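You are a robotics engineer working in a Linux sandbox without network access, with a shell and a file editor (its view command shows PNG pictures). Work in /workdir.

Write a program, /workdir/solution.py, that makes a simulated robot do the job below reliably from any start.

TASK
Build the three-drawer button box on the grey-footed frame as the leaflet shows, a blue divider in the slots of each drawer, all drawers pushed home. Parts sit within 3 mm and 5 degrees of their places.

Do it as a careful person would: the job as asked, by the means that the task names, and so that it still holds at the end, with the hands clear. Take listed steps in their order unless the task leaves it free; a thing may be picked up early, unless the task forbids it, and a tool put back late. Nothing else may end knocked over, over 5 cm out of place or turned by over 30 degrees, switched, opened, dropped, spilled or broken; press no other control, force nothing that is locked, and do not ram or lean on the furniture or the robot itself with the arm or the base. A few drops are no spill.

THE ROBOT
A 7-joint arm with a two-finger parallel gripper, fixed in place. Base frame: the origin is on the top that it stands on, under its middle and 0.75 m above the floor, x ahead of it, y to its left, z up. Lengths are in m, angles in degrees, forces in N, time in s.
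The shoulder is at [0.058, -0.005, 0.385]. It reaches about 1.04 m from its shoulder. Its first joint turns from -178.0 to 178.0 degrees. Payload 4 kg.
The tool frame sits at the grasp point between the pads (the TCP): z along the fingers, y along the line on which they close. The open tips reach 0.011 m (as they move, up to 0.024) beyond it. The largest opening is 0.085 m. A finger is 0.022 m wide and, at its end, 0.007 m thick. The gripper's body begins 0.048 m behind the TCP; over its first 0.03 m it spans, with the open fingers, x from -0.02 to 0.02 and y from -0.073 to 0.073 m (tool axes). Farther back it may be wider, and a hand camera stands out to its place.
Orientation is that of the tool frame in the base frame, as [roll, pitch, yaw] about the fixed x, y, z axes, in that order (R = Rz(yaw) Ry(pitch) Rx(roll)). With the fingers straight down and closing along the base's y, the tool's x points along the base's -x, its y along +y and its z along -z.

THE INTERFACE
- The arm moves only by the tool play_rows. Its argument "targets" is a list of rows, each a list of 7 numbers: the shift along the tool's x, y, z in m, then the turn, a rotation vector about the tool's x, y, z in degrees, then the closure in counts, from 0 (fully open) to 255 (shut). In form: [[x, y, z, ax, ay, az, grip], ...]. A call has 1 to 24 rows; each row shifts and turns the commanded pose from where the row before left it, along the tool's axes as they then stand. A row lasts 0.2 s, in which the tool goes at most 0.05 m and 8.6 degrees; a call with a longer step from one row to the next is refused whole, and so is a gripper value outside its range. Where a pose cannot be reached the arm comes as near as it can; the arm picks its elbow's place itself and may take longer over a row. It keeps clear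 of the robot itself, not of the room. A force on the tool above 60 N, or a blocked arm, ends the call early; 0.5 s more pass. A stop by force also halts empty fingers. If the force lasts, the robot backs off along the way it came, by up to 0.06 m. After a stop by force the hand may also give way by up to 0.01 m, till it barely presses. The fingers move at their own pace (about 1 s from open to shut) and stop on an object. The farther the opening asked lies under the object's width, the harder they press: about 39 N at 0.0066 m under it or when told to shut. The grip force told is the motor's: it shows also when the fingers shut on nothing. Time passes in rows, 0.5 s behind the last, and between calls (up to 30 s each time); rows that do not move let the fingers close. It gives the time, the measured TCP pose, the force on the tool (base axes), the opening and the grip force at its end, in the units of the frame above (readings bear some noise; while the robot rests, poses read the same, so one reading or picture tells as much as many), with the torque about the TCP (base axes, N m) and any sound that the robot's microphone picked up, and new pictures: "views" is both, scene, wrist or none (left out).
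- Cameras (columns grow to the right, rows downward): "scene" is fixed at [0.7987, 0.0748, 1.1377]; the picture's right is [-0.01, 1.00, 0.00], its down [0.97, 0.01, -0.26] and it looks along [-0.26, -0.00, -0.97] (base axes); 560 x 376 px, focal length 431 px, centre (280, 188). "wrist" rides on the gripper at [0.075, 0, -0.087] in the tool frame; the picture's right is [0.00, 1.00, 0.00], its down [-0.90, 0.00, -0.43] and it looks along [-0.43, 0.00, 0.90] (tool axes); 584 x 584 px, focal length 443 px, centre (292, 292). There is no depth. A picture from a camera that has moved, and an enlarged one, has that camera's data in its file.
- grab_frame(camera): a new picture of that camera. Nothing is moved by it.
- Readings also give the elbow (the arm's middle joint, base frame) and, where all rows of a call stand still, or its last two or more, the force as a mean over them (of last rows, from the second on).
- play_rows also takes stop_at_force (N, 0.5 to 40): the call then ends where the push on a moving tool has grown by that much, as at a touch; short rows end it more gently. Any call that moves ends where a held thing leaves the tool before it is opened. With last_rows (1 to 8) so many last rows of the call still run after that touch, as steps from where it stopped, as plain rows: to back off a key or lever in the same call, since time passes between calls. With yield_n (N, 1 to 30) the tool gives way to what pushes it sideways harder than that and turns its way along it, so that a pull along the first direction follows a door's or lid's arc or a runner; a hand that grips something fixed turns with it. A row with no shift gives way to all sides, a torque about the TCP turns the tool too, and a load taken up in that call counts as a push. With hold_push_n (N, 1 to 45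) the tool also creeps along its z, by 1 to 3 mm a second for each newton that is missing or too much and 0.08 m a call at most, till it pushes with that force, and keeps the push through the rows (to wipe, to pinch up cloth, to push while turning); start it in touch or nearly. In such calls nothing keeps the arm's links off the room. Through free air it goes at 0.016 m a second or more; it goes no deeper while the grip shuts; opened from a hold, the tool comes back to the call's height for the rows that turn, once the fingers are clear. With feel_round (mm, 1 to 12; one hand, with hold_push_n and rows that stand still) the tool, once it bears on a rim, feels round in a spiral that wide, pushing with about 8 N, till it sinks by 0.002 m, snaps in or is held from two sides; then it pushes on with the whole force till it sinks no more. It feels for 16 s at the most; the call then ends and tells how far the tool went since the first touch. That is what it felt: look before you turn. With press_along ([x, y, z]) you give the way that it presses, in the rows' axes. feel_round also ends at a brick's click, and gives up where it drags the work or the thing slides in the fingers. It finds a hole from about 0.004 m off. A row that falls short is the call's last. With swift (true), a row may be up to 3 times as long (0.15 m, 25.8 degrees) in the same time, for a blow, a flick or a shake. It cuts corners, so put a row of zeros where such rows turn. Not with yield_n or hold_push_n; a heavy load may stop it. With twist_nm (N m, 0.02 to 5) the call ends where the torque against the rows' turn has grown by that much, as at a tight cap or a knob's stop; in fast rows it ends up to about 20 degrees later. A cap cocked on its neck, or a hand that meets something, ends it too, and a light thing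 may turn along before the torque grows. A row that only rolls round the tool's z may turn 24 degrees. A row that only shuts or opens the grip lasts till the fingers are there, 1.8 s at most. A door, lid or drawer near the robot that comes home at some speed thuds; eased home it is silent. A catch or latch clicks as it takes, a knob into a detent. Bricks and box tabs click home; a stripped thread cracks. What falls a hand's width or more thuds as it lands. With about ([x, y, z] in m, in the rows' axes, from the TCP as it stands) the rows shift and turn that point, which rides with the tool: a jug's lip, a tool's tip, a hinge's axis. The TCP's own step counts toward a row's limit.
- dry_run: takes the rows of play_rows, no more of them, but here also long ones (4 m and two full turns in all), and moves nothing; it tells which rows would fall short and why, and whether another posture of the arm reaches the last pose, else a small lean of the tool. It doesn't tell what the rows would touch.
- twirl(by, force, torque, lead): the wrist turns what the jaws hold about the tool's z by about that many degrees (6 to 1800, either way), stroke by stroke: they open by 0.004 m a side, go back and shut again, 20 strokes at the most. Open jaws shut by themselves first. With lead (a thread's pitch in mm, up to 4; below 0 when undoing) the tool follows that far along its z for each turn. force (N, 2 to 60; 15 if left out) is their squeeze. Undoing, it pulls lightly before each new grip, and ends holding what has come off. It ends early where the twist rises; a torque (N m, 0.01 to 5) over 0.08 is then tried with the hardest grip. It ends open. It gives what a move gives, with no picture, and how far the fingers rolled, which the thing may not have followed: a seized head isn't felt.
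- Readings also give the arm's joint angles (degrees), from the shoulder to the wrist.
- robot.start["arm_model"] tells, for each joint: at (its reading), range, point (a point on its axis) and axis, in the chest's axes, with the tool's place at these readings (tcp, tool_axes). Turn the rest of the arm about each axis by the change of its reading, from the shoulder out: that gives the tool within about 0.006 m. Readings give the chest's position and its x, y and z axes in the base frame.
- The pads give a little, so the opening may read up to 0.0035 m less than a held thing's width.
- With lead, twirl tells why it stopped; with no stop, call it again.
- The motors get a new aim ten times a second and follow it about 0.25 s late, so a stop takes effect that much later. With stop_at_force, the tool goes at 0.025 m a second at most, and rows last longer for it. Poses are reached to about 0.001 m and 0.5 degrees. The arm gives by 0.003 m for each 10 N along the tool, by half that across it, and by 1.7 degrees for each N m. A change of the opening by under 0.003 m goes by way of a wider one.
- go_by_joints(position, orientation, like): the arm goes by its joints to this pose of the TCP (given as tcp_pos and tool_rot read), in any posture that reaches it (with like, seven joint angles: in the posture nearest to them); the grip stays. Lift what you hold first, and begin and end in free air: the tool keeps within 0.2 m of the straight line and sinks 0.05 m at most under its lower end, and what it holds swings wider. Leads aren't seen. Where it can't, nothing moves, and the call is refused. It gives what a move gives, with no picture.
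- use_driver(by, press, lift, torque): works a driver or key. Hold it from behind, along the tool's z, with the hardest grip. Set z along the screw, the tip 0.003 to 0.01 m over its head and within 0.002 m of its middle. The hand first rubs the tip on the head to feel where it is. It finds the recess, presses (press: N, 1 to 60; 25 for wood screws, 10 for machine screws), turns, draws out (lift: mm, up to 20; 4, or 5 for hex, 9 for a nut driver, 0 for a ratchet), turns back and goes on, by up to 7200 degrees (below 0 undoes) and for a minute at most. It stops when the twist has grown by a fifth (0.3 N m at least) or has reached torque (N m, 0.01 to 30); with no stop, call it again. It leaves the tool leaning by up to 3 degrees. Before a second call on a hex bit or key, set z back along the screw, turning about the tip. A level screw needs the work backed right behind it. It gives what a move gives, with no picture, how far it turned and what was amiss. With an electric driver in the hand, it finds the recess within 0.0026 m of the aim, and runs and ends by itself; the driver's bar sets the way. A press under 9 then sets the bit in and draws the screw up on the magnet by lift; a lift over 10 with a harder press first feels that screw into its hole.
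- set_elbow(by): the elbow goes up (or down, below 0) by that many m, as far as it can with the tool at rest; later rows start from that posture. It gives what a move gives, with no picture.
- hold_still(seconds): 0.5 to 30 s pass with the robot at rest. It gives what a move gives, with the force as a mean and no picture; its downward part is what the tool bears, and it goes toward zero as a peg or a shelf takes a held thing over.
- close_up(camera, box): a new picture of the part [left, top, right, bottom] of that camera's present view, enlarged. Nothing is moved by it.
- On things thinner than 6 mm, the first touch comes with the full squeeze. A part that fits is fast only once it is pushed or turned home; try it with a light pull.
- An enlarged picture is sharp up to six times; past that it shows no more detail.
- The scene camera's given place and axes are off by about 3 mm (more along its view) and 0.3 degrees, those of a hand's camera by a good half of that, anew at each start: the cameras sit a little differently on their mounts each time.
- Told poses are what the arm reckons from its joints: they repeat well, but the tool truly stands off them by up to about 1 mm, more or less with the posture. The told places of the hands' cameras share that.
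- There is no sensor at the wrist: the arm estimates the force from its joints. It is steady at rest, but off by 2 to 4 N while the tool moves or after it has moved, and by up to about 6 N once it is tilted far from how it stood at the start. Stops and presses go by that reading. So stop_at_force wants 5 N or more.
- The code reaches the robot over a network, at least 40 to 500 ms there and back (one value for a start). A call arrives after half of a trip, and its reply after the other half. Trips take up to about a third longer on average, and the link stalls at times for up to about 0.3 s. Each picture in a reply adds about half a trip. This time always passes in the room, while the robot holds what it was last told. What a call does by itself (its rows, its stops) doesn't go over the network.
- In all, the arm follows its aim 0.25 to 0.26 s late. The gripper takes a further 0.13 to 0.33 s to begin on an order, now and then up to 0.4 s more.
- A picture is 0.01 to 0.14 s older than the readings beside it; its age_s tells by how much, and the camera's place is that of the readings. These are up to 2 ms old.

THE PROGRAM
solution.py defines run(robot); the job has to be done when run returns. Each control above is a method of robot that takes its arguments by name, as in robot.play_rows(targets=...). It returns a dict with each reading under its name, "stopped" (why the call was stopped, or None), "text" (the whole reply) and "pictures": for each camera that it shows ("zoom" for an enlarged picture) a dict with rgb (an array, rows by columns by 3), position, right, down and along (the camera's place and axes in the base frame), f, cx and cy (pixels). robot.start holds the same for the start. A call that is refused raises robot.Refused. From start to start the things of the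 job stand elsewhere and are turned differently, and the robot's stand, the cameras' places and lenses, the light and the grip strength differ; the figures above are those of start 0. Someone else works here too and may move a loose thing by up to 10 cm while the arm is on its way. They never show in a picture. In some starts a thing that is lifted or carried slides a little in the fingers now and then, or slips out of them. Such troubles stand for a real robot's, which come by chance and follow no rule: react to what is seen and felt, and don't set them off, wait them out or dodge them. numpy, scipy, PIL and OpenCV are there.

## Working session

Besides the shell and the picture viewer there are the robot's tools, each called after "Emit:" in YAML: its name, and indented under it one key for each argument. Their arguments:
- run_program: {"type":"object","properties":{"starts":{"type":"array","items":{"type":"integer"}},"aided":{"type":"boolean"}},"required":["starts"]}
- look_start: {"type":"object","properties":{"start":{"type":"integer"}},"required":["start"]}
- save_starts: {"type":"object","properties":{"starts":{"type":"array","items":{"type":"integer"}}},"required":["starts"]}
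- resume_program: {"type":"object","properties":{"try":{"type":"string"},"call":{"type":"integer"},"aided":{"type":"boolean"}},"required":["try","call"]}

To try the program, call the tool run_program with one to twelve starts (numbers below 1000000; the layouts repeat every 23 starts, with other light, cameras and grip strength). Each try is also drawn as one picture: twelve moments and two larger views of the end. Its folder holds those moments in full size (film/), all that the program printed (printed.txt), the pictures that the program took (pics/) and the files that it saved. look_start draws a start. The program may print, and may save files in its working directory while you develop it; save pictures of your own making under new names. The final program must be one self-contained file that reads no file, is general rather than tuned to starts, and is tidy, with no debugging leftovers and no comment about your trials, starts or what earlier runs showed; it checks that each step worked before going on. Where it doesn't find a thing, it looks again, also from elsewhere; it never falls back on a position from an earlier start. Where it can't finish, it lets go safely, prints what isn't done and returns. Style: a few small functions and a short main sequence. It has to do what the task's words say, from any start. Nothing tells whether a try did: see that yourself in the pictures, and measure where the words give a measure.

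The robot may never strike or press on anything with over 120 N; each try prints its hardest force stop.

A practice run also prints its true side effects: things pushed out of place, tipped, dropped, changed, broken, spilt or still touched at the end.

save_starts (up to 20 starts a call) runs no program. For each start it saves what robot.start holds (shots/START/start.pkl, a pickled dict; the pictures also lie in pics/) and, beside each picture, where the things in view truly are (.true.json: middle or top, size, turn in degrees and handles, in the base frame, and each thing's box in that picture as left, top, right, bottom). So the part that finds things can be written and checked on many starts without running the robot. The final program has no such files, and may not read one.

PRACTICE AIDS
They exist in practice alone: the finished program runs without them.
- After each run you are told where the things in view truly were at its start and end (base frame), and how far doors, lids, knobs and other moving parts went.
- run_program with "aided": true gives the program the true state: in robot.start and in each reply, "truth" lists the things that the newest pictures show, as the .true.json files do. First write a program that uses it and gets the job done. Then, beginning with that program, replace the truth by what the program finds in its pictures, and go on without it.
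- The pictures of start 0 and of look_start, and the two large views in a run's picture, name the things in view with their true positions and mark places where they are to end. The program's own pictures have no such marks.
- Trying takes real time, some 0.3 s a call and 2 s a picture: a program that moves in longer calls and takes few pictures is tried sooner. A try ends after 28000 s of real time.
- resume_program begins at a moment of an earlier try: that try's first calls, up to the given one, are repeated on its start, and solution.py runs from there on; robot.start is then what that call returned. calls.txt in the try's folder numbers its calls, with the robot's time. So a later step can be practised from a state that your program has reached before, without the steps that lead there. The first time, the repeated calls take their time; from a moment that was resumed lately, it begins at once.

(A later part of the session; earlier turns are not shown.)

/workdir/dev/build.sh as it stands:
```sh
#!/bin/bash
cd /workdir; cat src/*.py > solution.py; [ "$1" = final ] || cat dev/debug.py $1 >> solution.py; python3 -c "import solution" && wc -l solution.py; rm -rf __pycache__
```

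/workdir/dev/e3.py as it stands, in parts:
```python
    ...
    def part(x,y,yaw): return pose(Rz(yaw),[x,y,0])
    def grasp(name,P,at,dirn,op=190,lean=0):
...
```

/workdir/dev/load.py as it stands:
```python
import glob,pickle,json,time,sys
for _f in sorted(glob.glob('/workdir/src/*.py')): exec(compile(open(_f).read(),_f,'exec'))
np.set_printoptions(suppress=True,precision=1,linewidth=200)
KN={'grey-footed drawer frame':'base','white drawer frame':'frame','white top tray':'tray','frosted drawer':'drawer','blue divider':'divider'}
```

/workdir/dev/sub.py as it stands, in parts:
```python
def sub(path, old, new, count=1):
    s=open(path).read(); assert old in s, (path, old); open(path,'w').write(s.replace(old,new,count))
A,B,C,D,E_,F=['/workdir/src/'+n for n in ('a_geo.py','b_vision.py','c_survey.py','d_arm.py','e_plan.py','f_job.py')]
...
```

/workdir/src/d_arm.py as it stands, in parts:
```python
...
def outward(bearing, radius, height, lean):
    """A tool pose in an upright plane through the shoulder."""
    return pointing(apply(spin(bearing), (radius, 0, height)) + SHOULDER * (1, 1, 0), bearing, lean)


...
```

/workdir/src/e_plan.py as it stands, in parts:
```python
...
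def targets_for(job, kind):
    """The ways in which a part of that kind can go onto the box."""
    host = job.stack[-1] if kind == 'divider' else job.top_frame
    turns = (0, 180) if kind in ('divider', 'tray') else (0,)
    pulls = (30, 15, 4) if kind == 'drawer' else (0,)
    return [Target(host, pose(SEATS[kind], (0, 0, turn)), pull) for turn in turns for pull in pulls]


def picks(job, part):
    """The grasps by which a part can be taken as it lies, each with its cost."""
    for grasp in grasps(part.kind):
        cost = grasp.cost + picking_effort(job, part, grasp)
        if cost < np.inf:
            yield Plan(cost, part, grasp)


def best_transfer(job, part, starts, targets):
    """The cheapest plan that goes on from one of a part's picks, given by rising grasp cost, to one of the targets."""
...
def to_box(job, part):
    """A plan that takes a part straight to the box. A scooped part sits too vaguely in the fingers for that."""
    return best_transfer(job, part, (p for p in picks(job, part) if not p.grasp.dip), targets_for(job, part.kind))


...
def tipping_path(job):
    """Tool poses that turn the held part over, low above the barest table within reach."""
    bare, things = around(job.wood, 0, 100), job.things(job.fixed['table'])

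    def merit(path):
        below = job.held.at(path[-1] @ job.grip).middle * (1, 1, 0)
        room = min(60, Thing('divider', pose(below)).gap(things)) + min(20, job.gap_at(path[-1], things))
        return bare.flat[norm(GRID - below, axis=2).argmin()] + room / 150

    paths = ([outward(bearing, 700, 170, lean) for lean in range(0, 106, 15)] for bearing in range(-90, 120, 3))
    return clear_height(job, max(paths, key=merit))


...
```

```bash
cd /workdir; cat src/d_arm.py; cat dev/debug.py; cat dev/sum.sh
```

```text
# ---------------------------------------------------------------- the arm

SHOULDER = np.array([58, -5, 385.0])
UPPER_ARM, FOREARM, WRIST = 420.8, 314.4, 309.5
MOUNT = pose((75, 0, -87), (0, -25.49, 0)) @ spin(90)       # the wrist camera in the tool frame
PLAY = 15                                                   # how much wider than a part the fingers open
STILL = np.zeros(6)


def pointing(position, direction, lean=0):
    """Fingers down, the camera side facing that direction, and the fingertips leaning toward it."""
    return pose(position, (0, 0, direction)) @ pose(turn=(180, 0, 0)) @ pose(turn=(0, lean, 0))


def outward(bearing, radius, height, lean):
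    """A tool pose in an upright plane through the shoulder."""
    return pointing(apply(spin(bearing), (radius, 0, height)) + SHOULDER * (1, 1, 0), bearing, lean)


def hand(tool, width=18, inner=None):
    """The gripper, its camera and the wrist at that tool pose and opening."""
    half = width / 2
    inner = half if inner is None else inner
    return Thing('hand', tool, block((-11, 11), (inner, half + 15), (-16, min(24, 27.6 - width / 5)), 'y')
                 + block((-20, 20), (inner, half + 34), (-38, -16), 'y')
                 + block((-20, 20), (inner, max(64, half + 34)), (-56, -38), 'y')
                 + block((-20, 20), (-64, 64), (-95, -56)) + block((-56, 40), (-45, 45), (-360, -90))
                 + block((40, 102), (-45, 45), (-170, -90)) + block((40, 102), (-22, 22), (-170, -78)))


def wrist_of(tool):
    """From the shoulder to the middle of the wrist."""
    return apply(tool, (0, 0, -WRIST)) - SHOULDER


def facing_of(tool):
    return heading(tool[:3, 1]) + 90


def posture(tool):
    """Roughly the joint angles that reach a tool pose with the elbow up."""
    wrist = wrist_of(tool)
    span, bearing = np.clip(norm(wrist), 200, 730), heading(wrist)
    elbow = np.arccos((span ** 2 - UPPER_ARM ** 2 - FOREARM ** 2) / (2 * UPPER_ARM * FOREARM))
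    shoulder = np.arccos(wrist[2] / norm(wrist)) - np.arcsin(FOREARM * np.sin(elbow) / span)
    fingers = (spin(-bearing) @ tool)[:3, 2]
    bend = wrap(np.degrees(np.arctan2(fingers[0], fingers[2]) - shoulder - elbow))
    return np.array([bearing, np.degrees(shoulder), 0, np.degrees(elbow), 0, bend, wrap(facing_of(tool) - bearing)])


def strain(tool):
    """How near a tool pose is to the arm's limits; infinite where it is beyond them."""
    span, joints, lean = norm(wrist_of(tool)), posture(tool), np.degrees(np.arccos(min(1, -tool[2, 2])))
    sideways = abs(spin(-joints[0]) @ tool)[1, 2]       # a hand that leans out of the arm's plane swings the elbow out
    room = np.array([(span - 262) / 60, (724 - span) / 50, (105 - abs(joints[5])) / 20,
                     (158 - lean / 2 - abs(joints[6])) / 35, (1 - sideways) / 0.55])
    return np.inf if room.min() < 0 else 2 * (np.clip(1 - room, 0, 1) ** 2).sum()


def elbow_room(tool, things):
    """How far the elbow stays from the room's walls. It swings out behind a hand that leans sideways,
    the more so where the wrist is nearly straight."""
    bearing, shoulder, *_, bend, _ = posture(tool)
    swing = -FOREARM * (spin(-bearing) @ tool)[1, 2] * np.interp(bend, (20, 50), (2, 0.5))
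    sweep = Thing('elbow', pose(SHOULDER, (0, 0, bearing)) @ pose(turn=(0, shoulder, 0)),
                  block((0, 0), (0, np.clip(swing, -250, 250)), (UPPER_ARM, UPPER_ARM)))
    return sweep.gap(t for t in things if t.kind == 'corner')


def within_reach(tool):
    """The tool pose, moved toward or away from the shoulder as far as the arm needs."""
    wrist = wrist_of(tool)
    radius = np.sqrt(max(np.clip(norm(wrist), 262, 724) ** 2 - wrist[2] ** 2, 0))
    return moved(tool, (*(wrist[:2] * (radius / norm(wrist[:2]) - 1)), 0))


def route(start, end):
    """Tool poses along a straight line, turning the way round that the last joint allows."""
    first, last = posture(start), posture(end)
    turn = last[6] - first[6] + wrap(last[0] - first[0])
    tilt = offset(spin(turn) @ start, end)[3:]
    shift = end[:3, 3] - start[:3, 3]
    count = int(max(norm(shift) / 36, np.hypot(turn, norm(tilt)) / 7.5)) + 1
    return [pose(start[:3, 3] + s * shift, (0, 0, s * turn)) @ moved(start, -start[:3, 3]) @ pose(turn=s * tilt)
            for s in np.arange(count + 1) / count]


class Arm:
    """The robot's controls, with its newest readings."""

    def __init__(self, robot):
        self.robot, self.closure, self.lens = robot, 0, robot.start['pictures']['wrist']
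        self.note(robot.start)
        self.levels = {camera: View(picture, pose()).levels for camera, picture in robot.start['pictures'].items()}
        pads = locate(View(self.lens, MOUNT), Thing('pads', pose()), (7, 7, 9, 0, 0, 0), slack=np.repeat([5, 1e-3], 3))
        self.mount = inv(pads.pose) @ MOUNT     # where the camera truly sits, by how it sees the open fingers

    def note(self, reply):
        self.tool = pose(1000 * np.array(reply['tcp_pos']))
        self.tool[:3, :3] = Rotation.from_euler('xyz', reply['tool_rot'], degrees=True).as_matrix()
        self.width, self.joints = 1000 * reply['gripper_width'], np.array(reply['joint angles'])
        self.elbow = 1000 * np.array(reply['elbow'])
        return reply

    def play(self, rows, **options):
        """Runs rows of shift and turn; gives the last reply, whose 'stopped' tells of an early end."""
        for first in range(0, len(rows), 24):
            targets = [[*map(float, row / [1000, 1000, 1000, 1, 1, 1]), self.closure] for row in rows[first:first + 24]]
            reply = self.note(self.robot.play_rows(targets=targets, **options))
            if reply['stopped']:
                break
        return reply

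    def rows(self, poses, step):
        """Rows through the poses; a pose given twice makes a pause."""
        rows = []
        for start, end in zip([self.tool, *poses], poses):
            way = offset(start, end)
            count = int(max(norm(way[:3]) / step, norm(way[3:]) / min(8, step))) + 1
            stops = [start @ pose(way[:3] * k / count, way[3:] * k / count) for k in range(count + 1)]
            rows += [offset(a, b) for a, b in zip(stops, stops[1:])]
        return rows

    def follow(self, *poses, step=45):
        stopped = self.play(self.rows(poses, step) + [STILL])['stopped']
        if stopped or norm(offset(self.tool, poses[-1])[:3]) > 25:
            raise Trouble(stopped or 'the arm did not get there')

    def glide(self, path, things=()):
        """Follows a long path in stages, short ones near a wall. The elbow swings out to the side as the hand turns,
        and is raised again."""
        stage = [path[0]]
        for count, where in enumerate(path, 1):
            stage.append(where)
            room = elbow_room(where, things)
            if abs(posture(where)[6] - posture(stage[0])[6]) > min(40, (room - 140) / 1.5) or count == len(path):
                self.follow(*stage)
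                stage = [where]
                if abs(apply(spin(-heading(wrist_of(self.tool))), self.elbow - SHOULDER)[1]) > min(75, room / 2):
                    self.note(self.robot.set_elbow(by=0.3))

    def settle(self, goal):
        """Takes out what is left of the way to a near goal."""
        for _ in range(3):
            if abs(offset(self.tool, goal) / [2, 2, 3, 1, 1, 1]).max() > 0.12:
                self.follow(goal, goal)

    def ease(self, *poses, step=2.5, force=8):
        """Moves gently through the poses and stops at a touch; gives how far short it ended."""
        width = self.width
        self.play(self.rows(poses, step) + [STILL], stop_at_force=force)
        if self.width < 1 < width:
            raise Trouble('the part has slipped out')
        return norm(offset(self.tool, poses[-1])[:3])

    def grip(self, width):
        closure = int(np.clip(255 - 3 * width, 0, 255))
        if closure != self.closure:
            self.closure = closure
            self.play([STILL])

    def release(self):
        if self.closure == 255:
            self.grip(max(self.width, 3) + PLAY)

    def swing(self, goal):
        """Goes by the joints, in free air, and ends with the elbow up and the wrist unwound."""
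        try:
            reply = self.note(self.robot.go_by_joints(
                position=(goal[:3, 3] / 1000).tolist(), like=posture(goal).tolist(),
                orientation=Rotation.from_matrix(goal[:3, :3]).as_euler('xyz', degrees=True).tolist()))
        except self.robot.Refused:
            return self.glide([within_reach(where) for where in route(self.tool, goal)])
        if reply['stopped']:
            raise Trouble(reply['stopped'])

    def view(self, camera, box=None):
        """A new picture, or an enlarged part of one."""
        if box is None:
            picture = self.play([STILL], views=camera)['pictures'][camera]
        else:
            picture = self.robot.close_up(camera=camera, box=box)['pictures']['zoom']
        where = self.tool @ self.mount
        if camera == 'scene':
            where = pose(1000 * np.asarray(picture['position']))
            axes = np.array([picture['right'], picture['down'], picture['along']])
            where[:3, :3] = Rotation.from_matrix(axes.T).as_matrix()
        return View(picture, where, [hand(self.tool, self.width)], self.levels[camera])



# ================= DEBUG LAYER (development builds only) =================
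import pickle as _pk, time as _tm, sys as _sy
np.set_printoptions(suppress=True, precision=1, linewidth=200)
_S = {'n': 0, 'clock': 0, 'calls': 0, 't0': _tm.time(), 'log': [], 'job': None}
import builtins as _bi
def _p(*a):
    with open('dbg.txt', 'a') as f: _bi.print(f"[{_S['clock']:6.1f} c{_S['calls']}]", *a, file=f)
def print(*a):
    _bi.print(*a)
    with open('dbg.txt', 'a') as f: _bi.print(*a, file=f)
def _ps(T):
    return f"{T[:3,3]} yaw {heading(T[:3,0]):.2f} tilt {np.degrees(T[2,0]):.2f},{np.degrees(T[2,1]):.2f}"
class _Proxy:
    def __init__(s, r): s._r = r; s.start = r.start; s.Refused = r.Refused
    def __getattr__(s, name):
        f = getattr(s._r, name)
        def g(**kw):
            _S['calls'] += 1
            try: r = f(**kw)
            except s.Refused as e:
                _p('REFUSED', name, str(e)[:200]); _S['log'].append((name, kw, e.args)); raise
            _S['log'].append((name, kw, r)); _S['clock'] = r.get('clock', _S['clock']); _S['last'] = r
            if r.get('stopped'): _p('   STOP', r['stopped'][:60], r.get('force'), r.get('tcp_pos'), r.get('joint angles'))
            extra = [l for l in r['text'].split('\n') if any(w in l.lower() for w in ('sound', 'heard', 'thud', 'click', 'short', 'leant', 'out of reach')) and name != 'set_elbow']
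            if name == 'set_elbow': _p('   elbow', r['joint angles'])
            if extra: _p('   TEXT', extra)
            return r
        return g
_view0 = Arm.view
def _view(self, camera, box=None):
    v = _view0(self, camera, box); r = _S['last']['pictures']
    _S['n'] += 1; v.n = _S['n']; v.canvas = cv2.resize((r['zoom'] if box else r[camera])['rgb'][..., ::-1], None, fx=1.5, fy=1.5, interpolation=cv2.INTER_CUBIC)
    if not _S.get('quiet'): cv2.imwrite(f'v{v.n:03d}.jpg', v.canvas)
    return v
Arm.view = _view
def _draw(view, t, others):
    px, nm, _ = view.sight(t, pose(), others)
    if len(px) and not _S.get('quiet'):
        miss, c = view.nearest_edges(px, nm, 2)
        for p, ok in zip(px, (abs(miss) < 1) & (c > 0.015)):
            cv2.circle(view.canvas, tuple(np.round((p * 1.5 + .25) * 4).astype(int)), 4, (0, 255, 0) if ok else (0, 0, 255), -1, cv2.LINE_AA, 2)
        cv2.imwrite(f'v{view.n:03d}.jpg', view.canvas)
    return len(px)
_locate0, _identify0 = locate, identify
def locate(view, thing, reach, others=(), slack=RESTING, pivot=None):
    t = _locate0(view, thing, reach, others, slack, pivot)
    who = _sy._getframe(1).f_code.co_name
    if who not in ('__init__', 'identify', 'slid_box', 'in_hand', '<listcomp>', '<genexpr>', 'refresh_drawer', 'settled') and (t.share > 0 or who != 'refresh'):
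        n = _draw(view, t, others) if who != 'refresh' or t.share > GOOD else t.count
        if who != 'refresh' or n > 60 and (thing in _S['job'].stack or norm(offset(thing.pose, t.pose)[:3]) > 7 and t.share > GOOD):
            d = offset(thing.pose, t.pose) if pivot is None else offset(pivot, t.pose @ inv(thing.pose) @ pivot)
            _p(f'   v{view.n} {who} {t.kind} share {t.share:.2f} n {n:.0f} d {d[:3]} {np.round(d[3:],2).tolist()}', _ps(t.pose) if who != 'look' else '')
    return t
def identify(view, spot, rests, others=(), reach=30):
    t = _identify0(view, spot, rests, others, reach); n = _draw(view, t, others)
    _p(f'   v{view.n} identify {t.kind} share {t.share:.2f} surplus {t.surplus:.0f} blue {blueness(view, t):.2f} n {n}', _ps(t.pose)); return t
_in_hand0 = in_hand
def in_hand(view, held, tool, others):
    try: t = _in_hand0(view, held, tool, others)
    except Slid:
        _draw(view, held, others); _p(f'   v{view.n} in_hand {held.kind} TOO FAR'); raise
    n = _draw(view, t, others); d = offset(tool, t.pose @ inv(held.pose) @ tool)
    _p(f'   v{view.n} in_hand {t.kind} share {t.share:.2f} n {n} d {d[:3]} {np.round(d[3:],2).tolist()}', 'SLID' if abs(d[[0,2,4]]).max() > .2 else '', strip_marks(view, tool) if t.kind == 'divider' else ''); return t
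_ease0 = Arm.ease
def _ease(self, *a, **k):
    goal = a[-1]; d0 = offset(self.tool, goal); r = _ease0(self, *a, **k)
    d = offset(self.tool, goal); _p(f"   ease {norm(d0[:3]):.0f} left {goal[:3,3]-self.tool[:3,3]} {d[3:]} F {_S['last']['force']}"); return r
Arm.ease = _ease
def _trace(name, show):
    f = globals()[name]
    def g(job, *a, **k):
        _S['job'] = job; _p(name, show(job, *a, **k)); return f(job, *a, **k)
    globals()[name] = g
_trace('fetch', lambda j, p: f"{p.part.kind} {_ps(p.part.pose)} at {p.grasp.closed[:3,3]} down {(p.part.pose @ p.grasp.opened)[:3,2]} roll {p.grasp.roll} w {p.grasp.width} dip {p.grasp.dip} cost {p.cost:.1f} joints {j.arm.joints}" + (f' DETOUR to {_ps(goal_of(p.target))}' if p.target.host not in j.stack else ''))
_trace('insert', lambda j, t: f"{j.held.kind} pull {t.pull} misses {j.misses} w {j.arm.width:.1f} joints {j.arm.joints}")
_trace('let_go', lambda j, w: f"{_ps(w)} joints {j.arm.joints} ideal {posture(j.arm.tool)}")
_trace('survey', lambda j: dict(j.missing()))
_trace('park', lambda j, *a: a)
_trace('drag', lambda j, t: f'{t.middle} up {t.pose[2,:3]} along {heading(t.pose[:3,1]):.0f}')
_trace('tip_out', lambda j, t: f'{t.kind} {t.middle}')
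_trace('set_down', lambda j: f'w {j.arm.width:.1f}')
_trace('recover', lambda j, put_back: f'put_back {put_back} w {j.arm.width:.1f}')
_settled0 = settled
def settled(view, thing, others):
    _p(f'   v{view.n} free {thing.kind} share {thing.share:.2f} surplus {thing.surplus:.0f} mid {thing.middle} up {np.round(thing.pose[2,:3],2).tolist()}')
    t = _settled0(view, thing, others); n = _draw(view, t, ())
    _p(f'   v{view.n} fallen {t.kind} share {t.share:.2f} surplus {t.surplus:.0f} blue {blueness(view, t):.2f} mid {t.middle} low {t.corners[:,2].min():.1f} up {np.round(t.pose[2,:3],2).tolist()}'); return t
_push0 = push_home
def push_home(job, divider, target):
    out = lambda: -offset(job.top_frame.pose @ pose(SEATS['drawer']), target.host.pose)[1]
    o = out(); _push0(job, divider, target); _p(f'   drawn_out {o:.1f} {out():.1f}')
_foot0 = has_foot
def has_foot(view, frame):
    o = _foot0(view, frame); _p(f'   v{view.n} has_foot {o}'); return o
_err0 = Thing.error
def _err(self, where):
    e = _err0(self, where); d = offset(where, self.pose); who = _sy._getframe(1).f_code.co_name
    if who not in ('<lambda>', 'in_hand', 'look', 'slid_box', 'slid_divider'): _p(f'   {who} error {self.kind} {e:.1f} {d[:3]} {d[3:]}')
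    return e
Thing.error = _err
_attempt0 = attempt
def attempt(job, kind):
    _S['job'] = job
    if job.held is None and job.stack:
        st = {k: v for k, v in vars(job).items() if k not in ('arm', 'plan', 'rests')}
        def raw(t): return (t.kind, t.pose, t.boxes)
        st.update(loose=[raw(t) for t in job.loose], stack=[raw(t) for t in job.stack], fixed={k: raw(t) for k, t in job.fixed.items()}, dropped=job.dropped and raw(job.dropped))
        _pk.dump((st, job.arm.mount, job.arm.closure, job.arm.lens, job.arm.robot.start['pictures']['scene']), open(f"state{_S['calls']}.pkl", 'wb'))
    _p('attempt', job.done, kind)
    return _attempt0(job, kind)
_run0 = run
def run(robot):
    try: _run0(_Proxy(robot))
    finally:
        _p('END real', round(_tm.time() - _S['t0']), 'done', _S['job'].done if _S['job'] else None)
        if not _S.get('quiet'): _pk.dump((robot.start, _S['log']), open('log.pkl', 'wb'))
#!/bin/bash
# summary of runs: dev/sum.sh 022
for d in /workdir/runs/$1_*; do echo "== $(basename $d) $(grep END $d/dbg.txt | cut -c1-80) elbows $(grep -c '   elbow' $d/dbg.txt)"; grep -h "^Step\|^No \|LET GO\|^Not done\|DETOUR\|REFUSED\|leant\|out of reach\|Traceback\|Error" $d/dbg.txt | sed 's/ joints.*DETOUR/ DETOUR/; s/; the commanded.*//' | cut -c1-230; done
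```

```bash
cd /workdir; cat dev/tp1.py; cat dev/sub.py; cat /tmp/t2.py; cat /tmp/t3.py; grep -l "fetch divider.*roll 2[08]" runs/04[0-6]_*/dbg.txt
```

```text
exec(open('dev/load.py').read())
class Rb: pass
def mkjob(s):
    d=pickle.load(open(f'shots/{s}/start.pkl','rb')); rb=Rb(); rb.start=d
    job=Job(rb); p=d['pictures']['scene']
    w=pose(1000*np.asarray(p['position'])); w[:3,:3]=Rotation.from_matrix(np.array([p['right'],p['down'],p['along']]).T).as_matrix()
    v=View(p,w); job.fixed['leaflet']=find_leaflet(v).grown(8); job.wood=table_maps(v,0)[0]
    for t in json.load(open(f'shots/{s}/pics/000_scene.true.json'))['things']:
        k=KN.get(t['name'])
        if not k: continue
        P=pose((t['centre'][0]*1000,t['centre'][1]*1000,0),(0,0,t['yaw']))@pose({'base':(0,-2,8),'drawer':(0,9,0),'divider':(0,0,6)}.get(k,(0,0,0)))
        if k=='base': job.stack=[Thing(k,P)]; job.box_seen=True
        else: job.loose.append(Thing(k,P))
    dv=[t for t in job.loose if t.kind=='divider']
    job.fixed['rack']=Thing('rack',raised(dv[1].pose,-6))
    job.fixed['corner']=room_corner(job.fixed['leaflet'],job.fixed['rack'],job.wood)
    return job
def lean(g): return round(np.degrees(np.arcsin(g[2,0])))
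def desc(p):
    g=p.grasp; roll=g.roll; l=lean(g.closed)
    return f'{p.cost:.1f}'+(f' L{l}' if l else '')+(f' R{roll:.0f}' if roll>1 else '')+(f' p{p.target.pull}' if 0<p.target.pull<30 else '')
def sim(job):
    out=[]
    for kind in STEPS:
        p=direct_plan(job,kind); pre=''
        if p.cost==np.inf:
            q=detour_plan(job,kind)
            if q.cost<np.inf:
                pre=f'[move {q.part.kind} {desc(q)} to {q.target.seat[:2,3]}] '; q.part.pose=q.target.seat; p=direct_plan(job,kind)
        if p.cost==np.inf: p=Plan(0,[t for t in job.loose if t.kind==kind][0],None,targets_for(job,kind)[0]); out.append(f'{kind[:3]} ***NONE***')
        else: out.append(f'{pre}{kind[:3]} {desc(p)}')
        cell=norm((GRID-p.part.middle)[...,:2],axis=2)<100; job.wood=np.where(cell,1,job.wood).astype(np.float32)
        job.forget(p.part); p.part.pose=goal_of(p.target); job.stack.append(p.part)
    return out
if __name__=='__main__':
    t0=time.time(); print({k:len(grasps(k)) for k in WALLS},time.time()-t0)
    for s in map(int,sys.argv[1:]):
        job=mkjob(s); t0=time.time()
        print(s,' | '.join(sim(job)),f'{time.time()-t0:.1f}s')
def sub(path, old, new, count=1):
    s=open(path).read(); assert old in s, (path, old); open(path,'w').write(s.replace(old,new,count))
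A,B,C,D,E_,F=['/workdir/src/'+n for n in ('a_geo.py','b_vision.py','c_survey.py','d_arm.py','e_plan.py','f_job.py')]
G='/workdir/dev/debug.py'
import pickle, glob, sys, re, numpy as np
exec(open('/workdir/dev/load.py').read())
out = []
for d in sorted(glob.glob('/workdir/runs/04[2-9]_*') + glob.glob('/workdir/runs/03[4-9]_*')):
    sts = sorted(glob.glob(d+'/state*.pkl'), key=lambda f: int(re.findall(r'state(\d+)', f)[0]))
    try: start, log = pickle.load(open(d+'/log.pkl','rb'))
    except Exception as e: continue
    if not sts: continue
    st = pickle.load(open(sts[-1],'rb'))[0]
    if 'corner' not in st['fixed']: continue
    corner = Thing(*st['fixed']['corner'])
    rows = []
    for n, (name, kw, r) in enumerate(log):
        if isinstance(r, dict) and 'elbow' in r:
            T = pose(1000*np.array(r['tcp_pos'])); T[:3,:3] = Rotation.from_euler('xyz', r['tool_rot'], degrees=True).as_matrix()
            rows.append((n+1, name, len(kw.get('targets', [])), T, 1000*np.array(r['elbow']), np.array(r['joint angles'])))
    out.append((d.split('/')[-1], corner.pose, corner.boxes, rows))
pickle.dump(out, open('/tmp/elb.pkl','wb'))
exec(open('/workdir/dev/load.py').read())
out = pickle.load(open('/tmp/elb.pkl','rb'))
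def nominal(T):
    b, s = posture(T)[:2]
    return SHOULDER + apply(spin(b) @ pose(turn=(0, s, 0)), (0, 0, UPPER_ARM))
res = []
for name, cp, boxes, rows in out:
    c = inv(cp); end = boxes[1,1,0]
    def room(p): q = apply(c, p); return min(150 - q[1], q[0] - end)
    r = [(room(e), room(nominal(T)), n, nm, apply(spin(-heading(wrist_of(T))), e - SHOULDER)[1], T[2,2], room(wrist_of(T)+SHOULDER)) for n, nm, k, T, e, j in rows if n > 8]
    m = min(r); m2 = min(r, key=lambda t: t[1])
    res.append((m[0], name, np.round(m[:2]), m[2:4], round(m[4]), round(m[5],2), 'min nominal', round(m2[1]), m2[2], 'shoulder', round(room(SHOULDER)), 'wrist', round(min(t[6] for t in r))))
for r in sorted(res)[:45]: print(*r[1:])
runs/046_start72/dbg.txt
```

```bash
cd /workdir; cat src/a_geo.py src/b_vision.py
```

```text
"""Builds the three-drawer button box. Lengths are in mm, angles in degrees, poses are 4x4 matrices."""
import collections
import contextlib
import copy
import functools
import itertools

import cv2
import numpy as np
from numpy.linalg import inv, norm
from scipy.optimize import least_squares
from scipy.spatial.transform import Rotation


class Trouble(Exception):
    """A step did not go as planned."""


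class Slid(Trouble):
    """The part has moved too far in the fingers to be put in its place."""


# ---------------------------------------------------------------- geometry

def pose(position=(0, 0, 0), turn=(0, 0, 0)):
    """The pose with that position and rotation vector."""
    matrix = np.eye(4)
    matrix[:3, :3] = Rotation.from_rotvec(np.array(turn, float), degrees=True).as_matrix()
    matrix[:3, 3] = position
    return matrix


def spin(yaw):
    return pose(turn=(0, 0, yaw))


def moved(matrix, shift):
    result = matrix.copy()
    result[:3, 3] += shift
    return result


def raised(matrix, height):
    return moved(matrix, (0, 0, height))


def apply(matrix, points):
    return np.asarray(points) @ matrix[:3, :3].T + matrix[:3, 3]


def offset(start, end):
    """Shift and rotation vector from one pose to another, in the axes of the first."""
    step = inv(start) @ end
    return np.r_[step[:3, 3], Rotation.from_matrix(step[:3, :3]).as_rotvec(degrees=True)]


def heading(vector):
    return np.degrees(np.arctan2(vector[1], vector[0]))


def wrap(angle):
    return (angle + 180) % 360 - 180


def block(x, y, z, mirror=''):
    """Boxes as [low corner, high corner]: the given one and its mirror images along the named axes."""
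    signs = itertools.product(*[(1, -1) if axis in mirror else (1,) for axis in 'xyz'])
    return [np.sort(np.array([x, y, z], float).T * sign, axis=0) for sign in signs]


def carcass(height):
    return (block((56, 70), (46, 60), (0, height), 'xy') + block((56, 60), (-46, 46), (0, height), 'x')
            + block((-56, 56), (57, 60), (0, height)) + block((-56, 56), (-60, 57), (0, 4)))


# Each shape has its origin in the middle of its underside and its front toward -y.
SHAPES = {
    'frame': carcass(50),
    'base': carcass(50) + block((-74, 74), (-60, 64), (-8, 0)),
    'tray': carcass(26) + block((-56, 56), (-60, -57), (4, 26)),
    'drawer': (block((52, 55), (-58, 58), (0, 43), 'x') + block((-52, 52), (55, 58), (0, 43), 'y')
               + block((-52, 52), (-55, 55), (0, 3)) + block((1.9, 4.7), (49, 55), (3, 31), 'xy')
               + block((-22, 22), (-73, -58), (28.5, 31.5)) + block((-22, 22), (-76, -73), (17, 31.5))),
    'divider': block((-1.5, 1.5), (-54.3, 54.3), (3, 38)) + block((-1.5, 1.5), (-51.3, 51.3), (0, 3)),
    'rack': (block((-58, 58), (-40, 40), (0, 6)) + block((2, 38), (-40, 40), (6, 18), 'x')
             + block((42, 58), (-40, 40), (6, 18), 'x')),
    'pads': block((-11, 11), (42.6, 49.7), (-26, 11), 'y'),       # of the open gripper, in the tool frame
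    'leaflet': block((-210, 210), (0, 1), (0, 305)),
    'table': block((-2000, 2000), (-2000, 2000), (-50, -6)),
    'stand': block((-95, 125), (-130, 227), (0, 105)) + block((-105, -5), (122, 222), (0, 1200)),
}
PEGS = block((60, 66), (50, 56), (50, 58), 'xy')
SLOTS = [(x, 0, 6) for x in (-40, 0, 40)]       # the dividers' places in the rack
SHAPES['full rack'] = SHAPES['rack'] + [box + slot for slot in SLOTS for box in SHAPES['divider']]

# The leaflet's steps, and each part's place in the frame or drawer that takes it.
STEPS = ['drawer', 'divider', 'frame', 'drawer', 'divider', 'frame', 'drawer', 'divider', 'tray']
SEATS = {'drawer': (0, -1, 4), 'divider': (0, 0, 3), 'frame': (0, 0, 50), 'tray': (0, 0, 50)}

# Each part's place in the box, and as SHAPES[n] the box as a whole after n steps.
PLACES = [np.zeros(3)] + [np.add(SEATS[kind], (0, 0, n // 3 * 50)) + np.multiply(SEATS['drawer'], kind == 'divider')
                          for n, kind in enumerate(STEPS)]
SHAPES.update({n: [box + place for kind, place in zip(['base', *STEPS[:n]], PLACES) for box in SHAPES[kind]]
               for n in range(len(PLACES))})


@functools.cache
def edge_points(kind):
    """Points on the edges of a shape, and the direction of the edge at each."""
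    boxes, spacing = np.array(SHAPES[kind]), {'pads': 1.5, 'divider': 2, 'leaflet': 8}.get(kind, 4)
    points, axes = [], []
    for corners, axis in itertools.product(boxes, range(3)):
        length = corners[1, axis] - corners[0, axis]
        count = int(length // spacing) or int(length > 2.5)
        for u, v, k in itertools.product((0, 1), (0, 1), range(count)):
            points.append(corners[0] + np.roll([(k + 0.5) / count, u, v], axis) * (corners[1] - corners[0]))
            axes.append(axis)
    points, axes, unit = np.array(points), np.array(axes), np.eye(3)
    filled = 0
    for u, v in itertools.product((0.1, -0.1), repeat=2):
        probe = (points + u * unit[(axes + 1) % 3] + v * unit[(axes + 2) % 3])[:, None]
        filled = filled + ((probe > boxes[:, 0]) & (probe < boxes[:, 1])).all(2).any(1)
    return points[filled % 2 == 1], unit[axes[filled % 2 == 1]]


class Thing:
    """A union of boxes at a pose; it may bring edge points of its own."""

    def __init__(self, kind, where, boxes=None, edges=None):
        self.kind, self.pose, self.edges = kind, where, edges
        self.boxes = np.array(SHAPES[kind] + PEGS * (kind in ('frame', 'base')) if boxes is None else boxes)

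    def at(self, where):
        return Thing(self.kind, where, self.boxes, self.edges)

    def grown(self, margin):
        return Thing(self.kind, self.pose, self.boxes + np.array([[-1], [1]]) * margin)

    @property
    def corners(self):
        return apply(self.pose, list(itertools.product(*zip(self.boxes.min((0, 1)), self.boxes.max((0, 1))))))

    @property
    def middle(self):
        return self.corners.mean(0)

    @property
    def upright(self):
        return self.pose[2, 2] > 0.999

    def turned(self, turn):
        """The thing turned about its middle, by a rotation vector in its own axes."""
        other = self.at(self.pose @ pose(turn=turn))
        return other.at(moved(other.pose, self.middle - other.middle))

    def resting(self, spot):
        """The thing with its middle over the spot and its lowest corner at the spot's height."""
        return self.at(moved(self.pose, np.subtract(spot, (*self.middle[:2], self.corners[:, 2].min()))))

    def error(self, where):
        """How far its worst corner is from where it would be at that pose."""
        return norm(self.corners - self.at(where).corners, axis=1).max()

    def hides(self, points, eye):
        """Which of the points it hides from the eye."""
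        local = inv(self.pose)
        start = apply(local, points)[:, None]
        ray = apply(local, eye) - start + 1e-9
        low, high = (self.boxes[:, 0] + 0.1 - start) / ray, (self.boxes[:, 1] - 0.1 - start) / ray
        enter, leave = np.minimum(low, high).max(2), np.maximum(low, high).min(2)
        return ((enter < leave) & (leave > 0) & (leave < 1)).any(1)

    def gap(self, others):
        """Least clearance to the other things, by separating axes; below 0 where they overlap."""
        least, mine = np.inf, self.pose[:3, :3].T
        across = np.cross(mine[:, None], np.eye(3))
        for other in others:
            theirs = other.pose[:3, :3].T
            axes = np.concatenate([mine, theirs, *(theirs @ across)])
            size = norm(axes, axis=1, keepdims=True)
            axes = (axes / (size + 1e-9))[size[:, 0] > 0.02]
            (a, span_a), (b, span_b) = self.shadows(axes), other.shadows(axes)
            least = min(least, (abs(a[:, None] - b) - span_a[:, None] - span_b).max(2).min())
        return least

    def shadows(self, axes):
        """Middle and half length of each box along each of the axes."""
        low, high = self.boxes[:, 0], self.boxes[:, 1]
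        return apply(self.pose, (low + high) / 2) @ axes.T, (high - low) / 2 @ abs(axes @ self.pose[:3, :3]).T


# ---------------------------------------------------------------- fitting shapes to pictures

RESTING = np.array([50, 50, 2, 0.3, 0.3, 50])       # how far a fit may stray from its guess, per axis
FALLEN = np.array([50, 50, 50, 20, 20, 20])         # the same for a thing that may lie at a slant,
KNOWN = np.array([2, 2, 0.3, 0.1, 0.1, 0.5])        # for one that has just been measured,
SLIDING = np.array([1, 1e-3, 1, 1e-3, 0.5, 1e-3])   # for a part that slides between the pads,
FIRM = np.array([1e-3, 5, 1e-3, 1, 1e-3, 0.5])      # and for one that doesn't, in the tool's axes
GOOD = 0.65                                         # share of a thing's edge points that a sound fit matches


def sample(image, pixels):
    return cv2.remap(image, pixels.astype(np.float32), None, cv2.INTER_LINEAR)


def colour_levels(yellow):
    """The yellowness of grey things, and that above which a pixel is wood."""
    level = cv2.threshold(np.uint8(np.clip(128 + 128 * yellow, 0, 255)), 0, 1, cv2.THRESH_OTSU)[0] / 128 - 1
    return np.median(yellow[yellow <= level + 0.01]), level


class Camera:
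    """A camera at a pose, with the things known to be in its way."""

    def __init__(self, picture, where, blockers=()):
        self.eye, self.to_camera, self.blockers = where[:3, 3], inv(where), list(blockers)
        self.focal, self.centre = picture['f'], np.array([picture['cx'], picture['cy']]) - 0.5
        self.size = np.array(picture['rgb'].shape[1::-1])

    def project(self, points):
        local = apply(self.to_camera, points)
        return local[..., :2] / np.maximum(local[..., 2:], 1) * self.focal + self.centre

    def scale(self, point):
        """Pixels per mm at that point."""
        return self.focal / norm(point - self.eye)

    def outline(self, thing):
        """Which pixels lie within the thing's outline."""
        vertices = apply(thing.pose, [vertex for box in thing.boxes for vertex in itertools.product(*box.T)])
        hull = cv2.convexHull(np.int32(16 * self.project(vertices)))
        return cv2.fillConvexPoly(np.zeros(self.size[::-1], np.uint8), hull, 1, shift=4) > 0

    def visible(self, thing, others=(), stride=1):
        """The thing's edge points that are in plain view, and their directions."""
        points, directions = (part[::stride] for part in thing.edges or edge_points(thing.kind))
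        points, directions = apply(thing.pose, points), directions @ thing.pose[:3, :3].T
        pixels = self.project(points)
        seen = ((pixels > 4) & (pixels < self.size - 5)).all(1)
        for blocker in others if thing.edges else (thing, *self.blockers, *others):
            seen[seen] = ~blocker.hides(points[seen], self.eye)
        return points[seen], directions[seen]

    def sight(self, thing, pivot, others=(), stride=1):
        """The visible edge points as pixels, normals, and pixel motion per mm and degree about the pivot."""
        points, directions = self.visible(thing, others, stride)
        pixels = self.project(points)
        along = self.project(points + 0.1 * directions) - pixels
        normals = along[:, ::-1] * [-1, 1] / (norm(along, axis=1, keepdims=True) + 1e-9)
        axes = pivot[:3, :3].T
        moves = [*axes, *(np.radians(np.cross(axis, points - pivot[:3, 3])) for axis in axes)]
        return pixels, normals, np.stack([(self.project(points + 0.01 * m) - pixels) / 0.01 for m in moves], 2)


class View(Camera):
    """A camera with its picture, held as brightness and yellowness."""

    def __init__(self, picture, where, blockers=(), levels=None):
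        super().__init__(picture, where, blockers)
        red, green, blue = cv2.split(cv2.GaussianBlur(np.log(picture['rgb'].astype(np.float32) + 12), (0, 0), 0.7))
        self.image, self.fields = np.dstack([(red + green + blue) / 3, (red + green) / 2 - blue]), {}
        self.levels = levels or colour_levels(self.image[..., 1])

    @property
    def blue(self):
        return self.image[..., 1] < self.levels[0] - 0.2

    def edge_field(self, blur):
        """Edge direction at each pixel as a doubled-angle vector, spread over about so many pixels."""
        level = max(0, round(2 * np.log2(blur / 0.7)))
        if level not in self.fields:
            dx, dy = (cv2.Sobel(self.image, -1, *order) / 8 for order in ((1, 0), (0, 1)))
            field = np.dstack([(dx * dx - dy * dy).sum(2), (2 * dx * dy).sum(2)])
            field /= norm(field, axis=2, keepdims=True) + 0.025 ** 2
            field = cv2.GaussianBlur(field, (0, 0), 0.7 * 2 ** (level / 2))
            self.fields[level] = field / (norm(field, axis=2, keepdims=True) + 0.7 * 2 ** (-level / 3))
        return self.fields[level]

    def nearest_edges(self, pixels, normals, reach):
        """Distance along each normal to the nearest clear edge in the picture, and its contrast."""
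        steps = np.arange(-reach - 1.5, reach + 1.51, 0.5)
        line = pixels[:, None] + steps[:, None] * normals[:, None]
        profile = sum(sample(self.image, line + k * normals[:, None, ::-1] * [-1, 1]) for k in (-1.5, 0, 1.5)) / 3
        slope = norm(profile[:, 2:] - profile[:, :-2], axis=2)
        before, here, after, steps = slope[:, :-2], slope[:, 1:-1], slope[:, 2:], steps[2:-2]
        merit = ((here > before) & (here >= after)) * np.minimum(here, 0.06) * np.exp(-1.4 * (steps / reach) ** 2)
        best = np.arange(len(pixels)), merit.argmax(1)
        fine = 0.25 * (before - after)[best] / np.minimum((before - 2 * here + after)[best], -1e-9)
        return steps[best[1]] + np.clip(fine, -0.5, 0.5), here[best] * (merit[best] > 0)


def shifted(thing, pivot, motion):
    return thing.at(pivot @ pose(motion[:3], motion[3:]) @ inv(pivot) @ thing.pose)


def strides(thing, step):
    """Shifts and turns that move the thing's edges by about that step."""
    return step * np.repeat([1, 120 / np.ptp(thing.boxes, (0, 1)).max()], 3)


def scan(view, thing, pivot, reach, step, others=()):
    """Tries a grid of motions about the pivot; gives the best score and its match."""
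    pixels, normals, motion = view.sight(thing, pivot, others, 3 if step > 3 else 1)
    if len(pixels) < 8:
        return 0, thing
    counts = np.round(reach / strides(thing, step) + 0.3).astype(int)
    grid = np.array(list(itertools.product(*[np.arange(-n, n + 1) for n in counts]))) * strides(thing, step)
    tried = pixels + (grid @ motion.reshape(-1, 6).T).reshape(len(grid), -1, 2)
    wanted = np.c_[normals[:, 0] ** 2 - normals[:, 1] ** 2, 2 * normals[:, 0] * normals[:, 1]]
    field = view.edge_field(0.6 * step * view.scale(thing.middle))
    scores = sample(field, tried).reshape(len(grid), -1) @ wanted.ravel() / (len(pixels) + 8)
    return scores.max(), shifted(thing, pivot, grid[scores.argmax()])


def polish(view, thing, pivot, slack, others=()):
    """Fits all six axes to the nearest edges; the result tells its share and surplus of matched edge points,
    among those that the free axes can move."""
    total, tolerance = np.zeros(6), max(1, 0.4 * view.scale(thing.middle))
    for reach in np.array([4, 3, 3, 2.5, 2.5, 2, 2, 2]) * tolerance:
        fitted = shifted(thing, pivot, total)
        pixels, normals, motion = view.sight(fitted, pivot, others)
        rate = np.einsum('ni,nij->nj', normals, motion)
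        telling = norm(rate * slack, axis=1) > 0.1 * slack.max() * view.scale(thing.middle)
        if telling.sum() < 20:
            fitted.share, fitted.surplus, fitted.count = 0, -np.inf, 0
            return fitted
        miss, contrast = view.nearest_edges(pixels, normals, reach)
        weight = np.clip(contrast / 0.04 - 0.25, 0, 1) / (1 + (3 * miss / reach) ** 2) ** 2
        total += np.linalg.solve(rate.T * weight @ rate + np.diag(1 / slack ** 2),
                                 rate.T @ (weight * miss) - total / slack ** 2)
    contrast = (contrast * (abs(miss) < tolerance))[telling]
    fitted.share, fitted.surplus = np.mean(contrast > 0.015), np.sum(np.clip(contrast / 0.05, 0, 1) - 0.45)
    fitted.count = len(contrast)
    return fitted


def locate(view, thing, reach, others=(), slack=RESTING, pivot=None):
    """Coarse-to-fine fit of a thing that is within that reach (three shifts, three turns) of its pose."""
    reach, step = np.array(reach, float), max(reach) / 4
    pivot = pose(thing.middle) if pivot is None else pivot
    finest = max(0.5, 1.2 / view.scale(thing.middle))
    while step > 1.2 * finest:
        thing = scan(view, thing, pivot, reach, step, others)[1]
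        reach, step = np.minimum(reach, strides(thing, 1.5 * step)), step / 2.5
    return polish(view, scan(view, thing, pivot, reach, finest, others)[1], pivot, slack, others)


def locate_fallen(view, thing, others=()):
    """Fits a thing that may lie at a slant: by turns its place in the picture, and its depth and slant."""
    step, pivot = 5, pose(thing.middle)
    pivot[:3, :3] = Rotation.align_vectors([view.eye - thing.middle], [(0, 0, 1)])[0].as_matrix()
    while step > max(0.5, 1 / view.scale(thing.middle)):
        for counts in 2 * [(2, 2, 0, 0, 0, 2), (0, 0, 4, 3, 3, 0)]:
            thing = scan(view, thing, pivot, strides(thing, step) * counts, step, others)[1]
        step /= 1.7
    return polish(view, thing, pivot, FALLEN, others)


def guesses(view, spot, rests, others, reach, count):
    """The best rough matches near a spot on the table among things at rest, each tried at every yaw."""
    turned = [thing.at(pose((*spot[:2], 0), (0, 0, yaw)) @ thing.pose) for thing in rests for yaw in range(0, 360, 15)]
    found = [scan(view, t, pose(t.middle), (reach, reach, 0, 0, 0, 6), min(reach / 7, 6), others) for t in turned]
    return [thing for _, thing in sorted(found, key=lambda pair: -pair[0])[:count]]


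def identify(view, spot, rests, others=(), reach=30):
    """The best fit near a spot among things that stand upright."""
    fine = min(2 * reach / 7, 12)
    fits = [locate(view, guess, strides(guess, fine) * [1, 1, 0, 0, 0, 1], others)
            for thing in rests for guess in guesses(view, spot, [thing], others, reach, 4)]
    return max(fits, key=lambda t: t.surplus)
```

```bash
cd /workdir; grep -h "fetch divider" runs/046_start72/dbg.txt | cut -c1-220; python3 dev/tp1.py 3; cp -r src /tmp/src_v45
python3 - <<'E'
exec(open('/workdir/dev/sub.py').read())
sub(E_, '''    """A plan that takes a part straight to the box. A scooped part sits too vaguely in the fingers for that."""
    return best_transfer(job, part, (p for p in picks(job, part) if not p.grasp.dip), targets_for(job, part.kind))
''', '''    """A plan that takes a part straight to the box. A divider that tips far as it is taken sits too vaguely for that."""
    starts = (p for p in picks(job, part) if part.kind != 'divider' or p.grasp.dip + p.grasp.roll < 15)
    return best_transfer(job, part, starts, targets_for(job, part.kind))
''')
E
cat dev/load.py; python3 dev/tp1.py 3
```

```text
[ 131.8 c60] fetch divider [678.3 461.5   6. ] yaw -135.18 tilt 0.00,0.00 at [ 0.  0. 48.] down [ 0.1  0.1 -1. ] roll 10 w 3 dip 0 cost 12.8 joints [ 22.1  44.4 -20.  105.7  25.5  34.4  99.8]
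[ 328.7 c160] fetch divider [706.7 489.7   6. ] yaw -135.18 tilt 0.00,0.00 at [ 0.  0. 48.] down [ 0.2  0.2 -0.9] roll 20 w 3 dip 0 cost 17.8 joints [ 36.6  36.9   4.8 103.4  -5.   39.9 -50.9]
[ 531.4 c262] fetch divider [735.1 517.9   6. ] yaw -135.18 tilt 0.00,0.00 at [ 0.  0. 53.] down [ 0.3  0.3 -0.9] roll 28 w 3 dip 0 cost 22.9 joints [ 27.2  31.1  -5.   94.5   2.9  54.9 124.9]
[ 701.7 c344] fetch divider [572. 156.   0.] yaw 90.00 tilt 0.00,0.00 at [ 0.  0. 41.] down [-0. -0. -1.] roll 0 w 3 dip 0 cost 1.1 joints [ 45.2  32.1  17.5 101.6 -12.5  47.8 -43.6]
{'frame': 530, 'base': 530, 'tray': 664, 'drawer': 368, 'divider': 1598} 0.7670509815216064
3 dra 2.1 | div 12.8 R10 | fra 1.1 | dra 2.1 | div 17.9 R20 | fra 2.5 | dra 2.1 | div 23.0 R28 | tra 1.6 4.4s
import glob,pickle,json,time,sys
for _f in sorted(glob.glob('/workdir/src/*.py')): exec(compile(open(_f).read(),_f,'exec'))
np.set_printoptions(suppress=True,precision=1,linewidth=200)
KN={'grey-footed drawer frame':'base','white drawer frame':'frame','white top tray':'tray','frosted drawer':'drawer','blue divider':'divider'}
{'frame': 530, 'base': 530, 'tray': 664, 'drawer': 368, 'divider': 1598} 0.7508900165557861
3 dra 2.1 | div 12.8 R10 | fra 1.1 | dra 2.1 | [move divider 21.5 R20 to [540.  12.]] div 1.1 | fra 2.5 | dra 2.1 | [move divider 26.4 R28 to [540.  92.]] div 1.1 | tra 1.6 16.8s
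```

```bash
cd /workdir; python3 - <<'E'
exec(open('/workdir/dev/sub.py').read())
sub(E_, '''    paths = ([outward(bearing, 700, 170, lean) for lean in range(0, 106, 15)] for bearing in range(-90, 120, 3))''',
'''    paths = ([outward(bearing, 700, 170, 17.5 * k) for k in range(7)] for bearing in range(-90, 120, 3))''')
sub(E_, '''    """A plan that takes a part straight to the box. A divider that tips far as it is taken sits too vaguely for that."""''',
'''    """A plan that takes a part straight to the box. A divider that tips far in the taking is held too vaguely."""''')
E
awk 'length>120' src/*.py; dev/build.sh
```

```text
1713 solution.py
```

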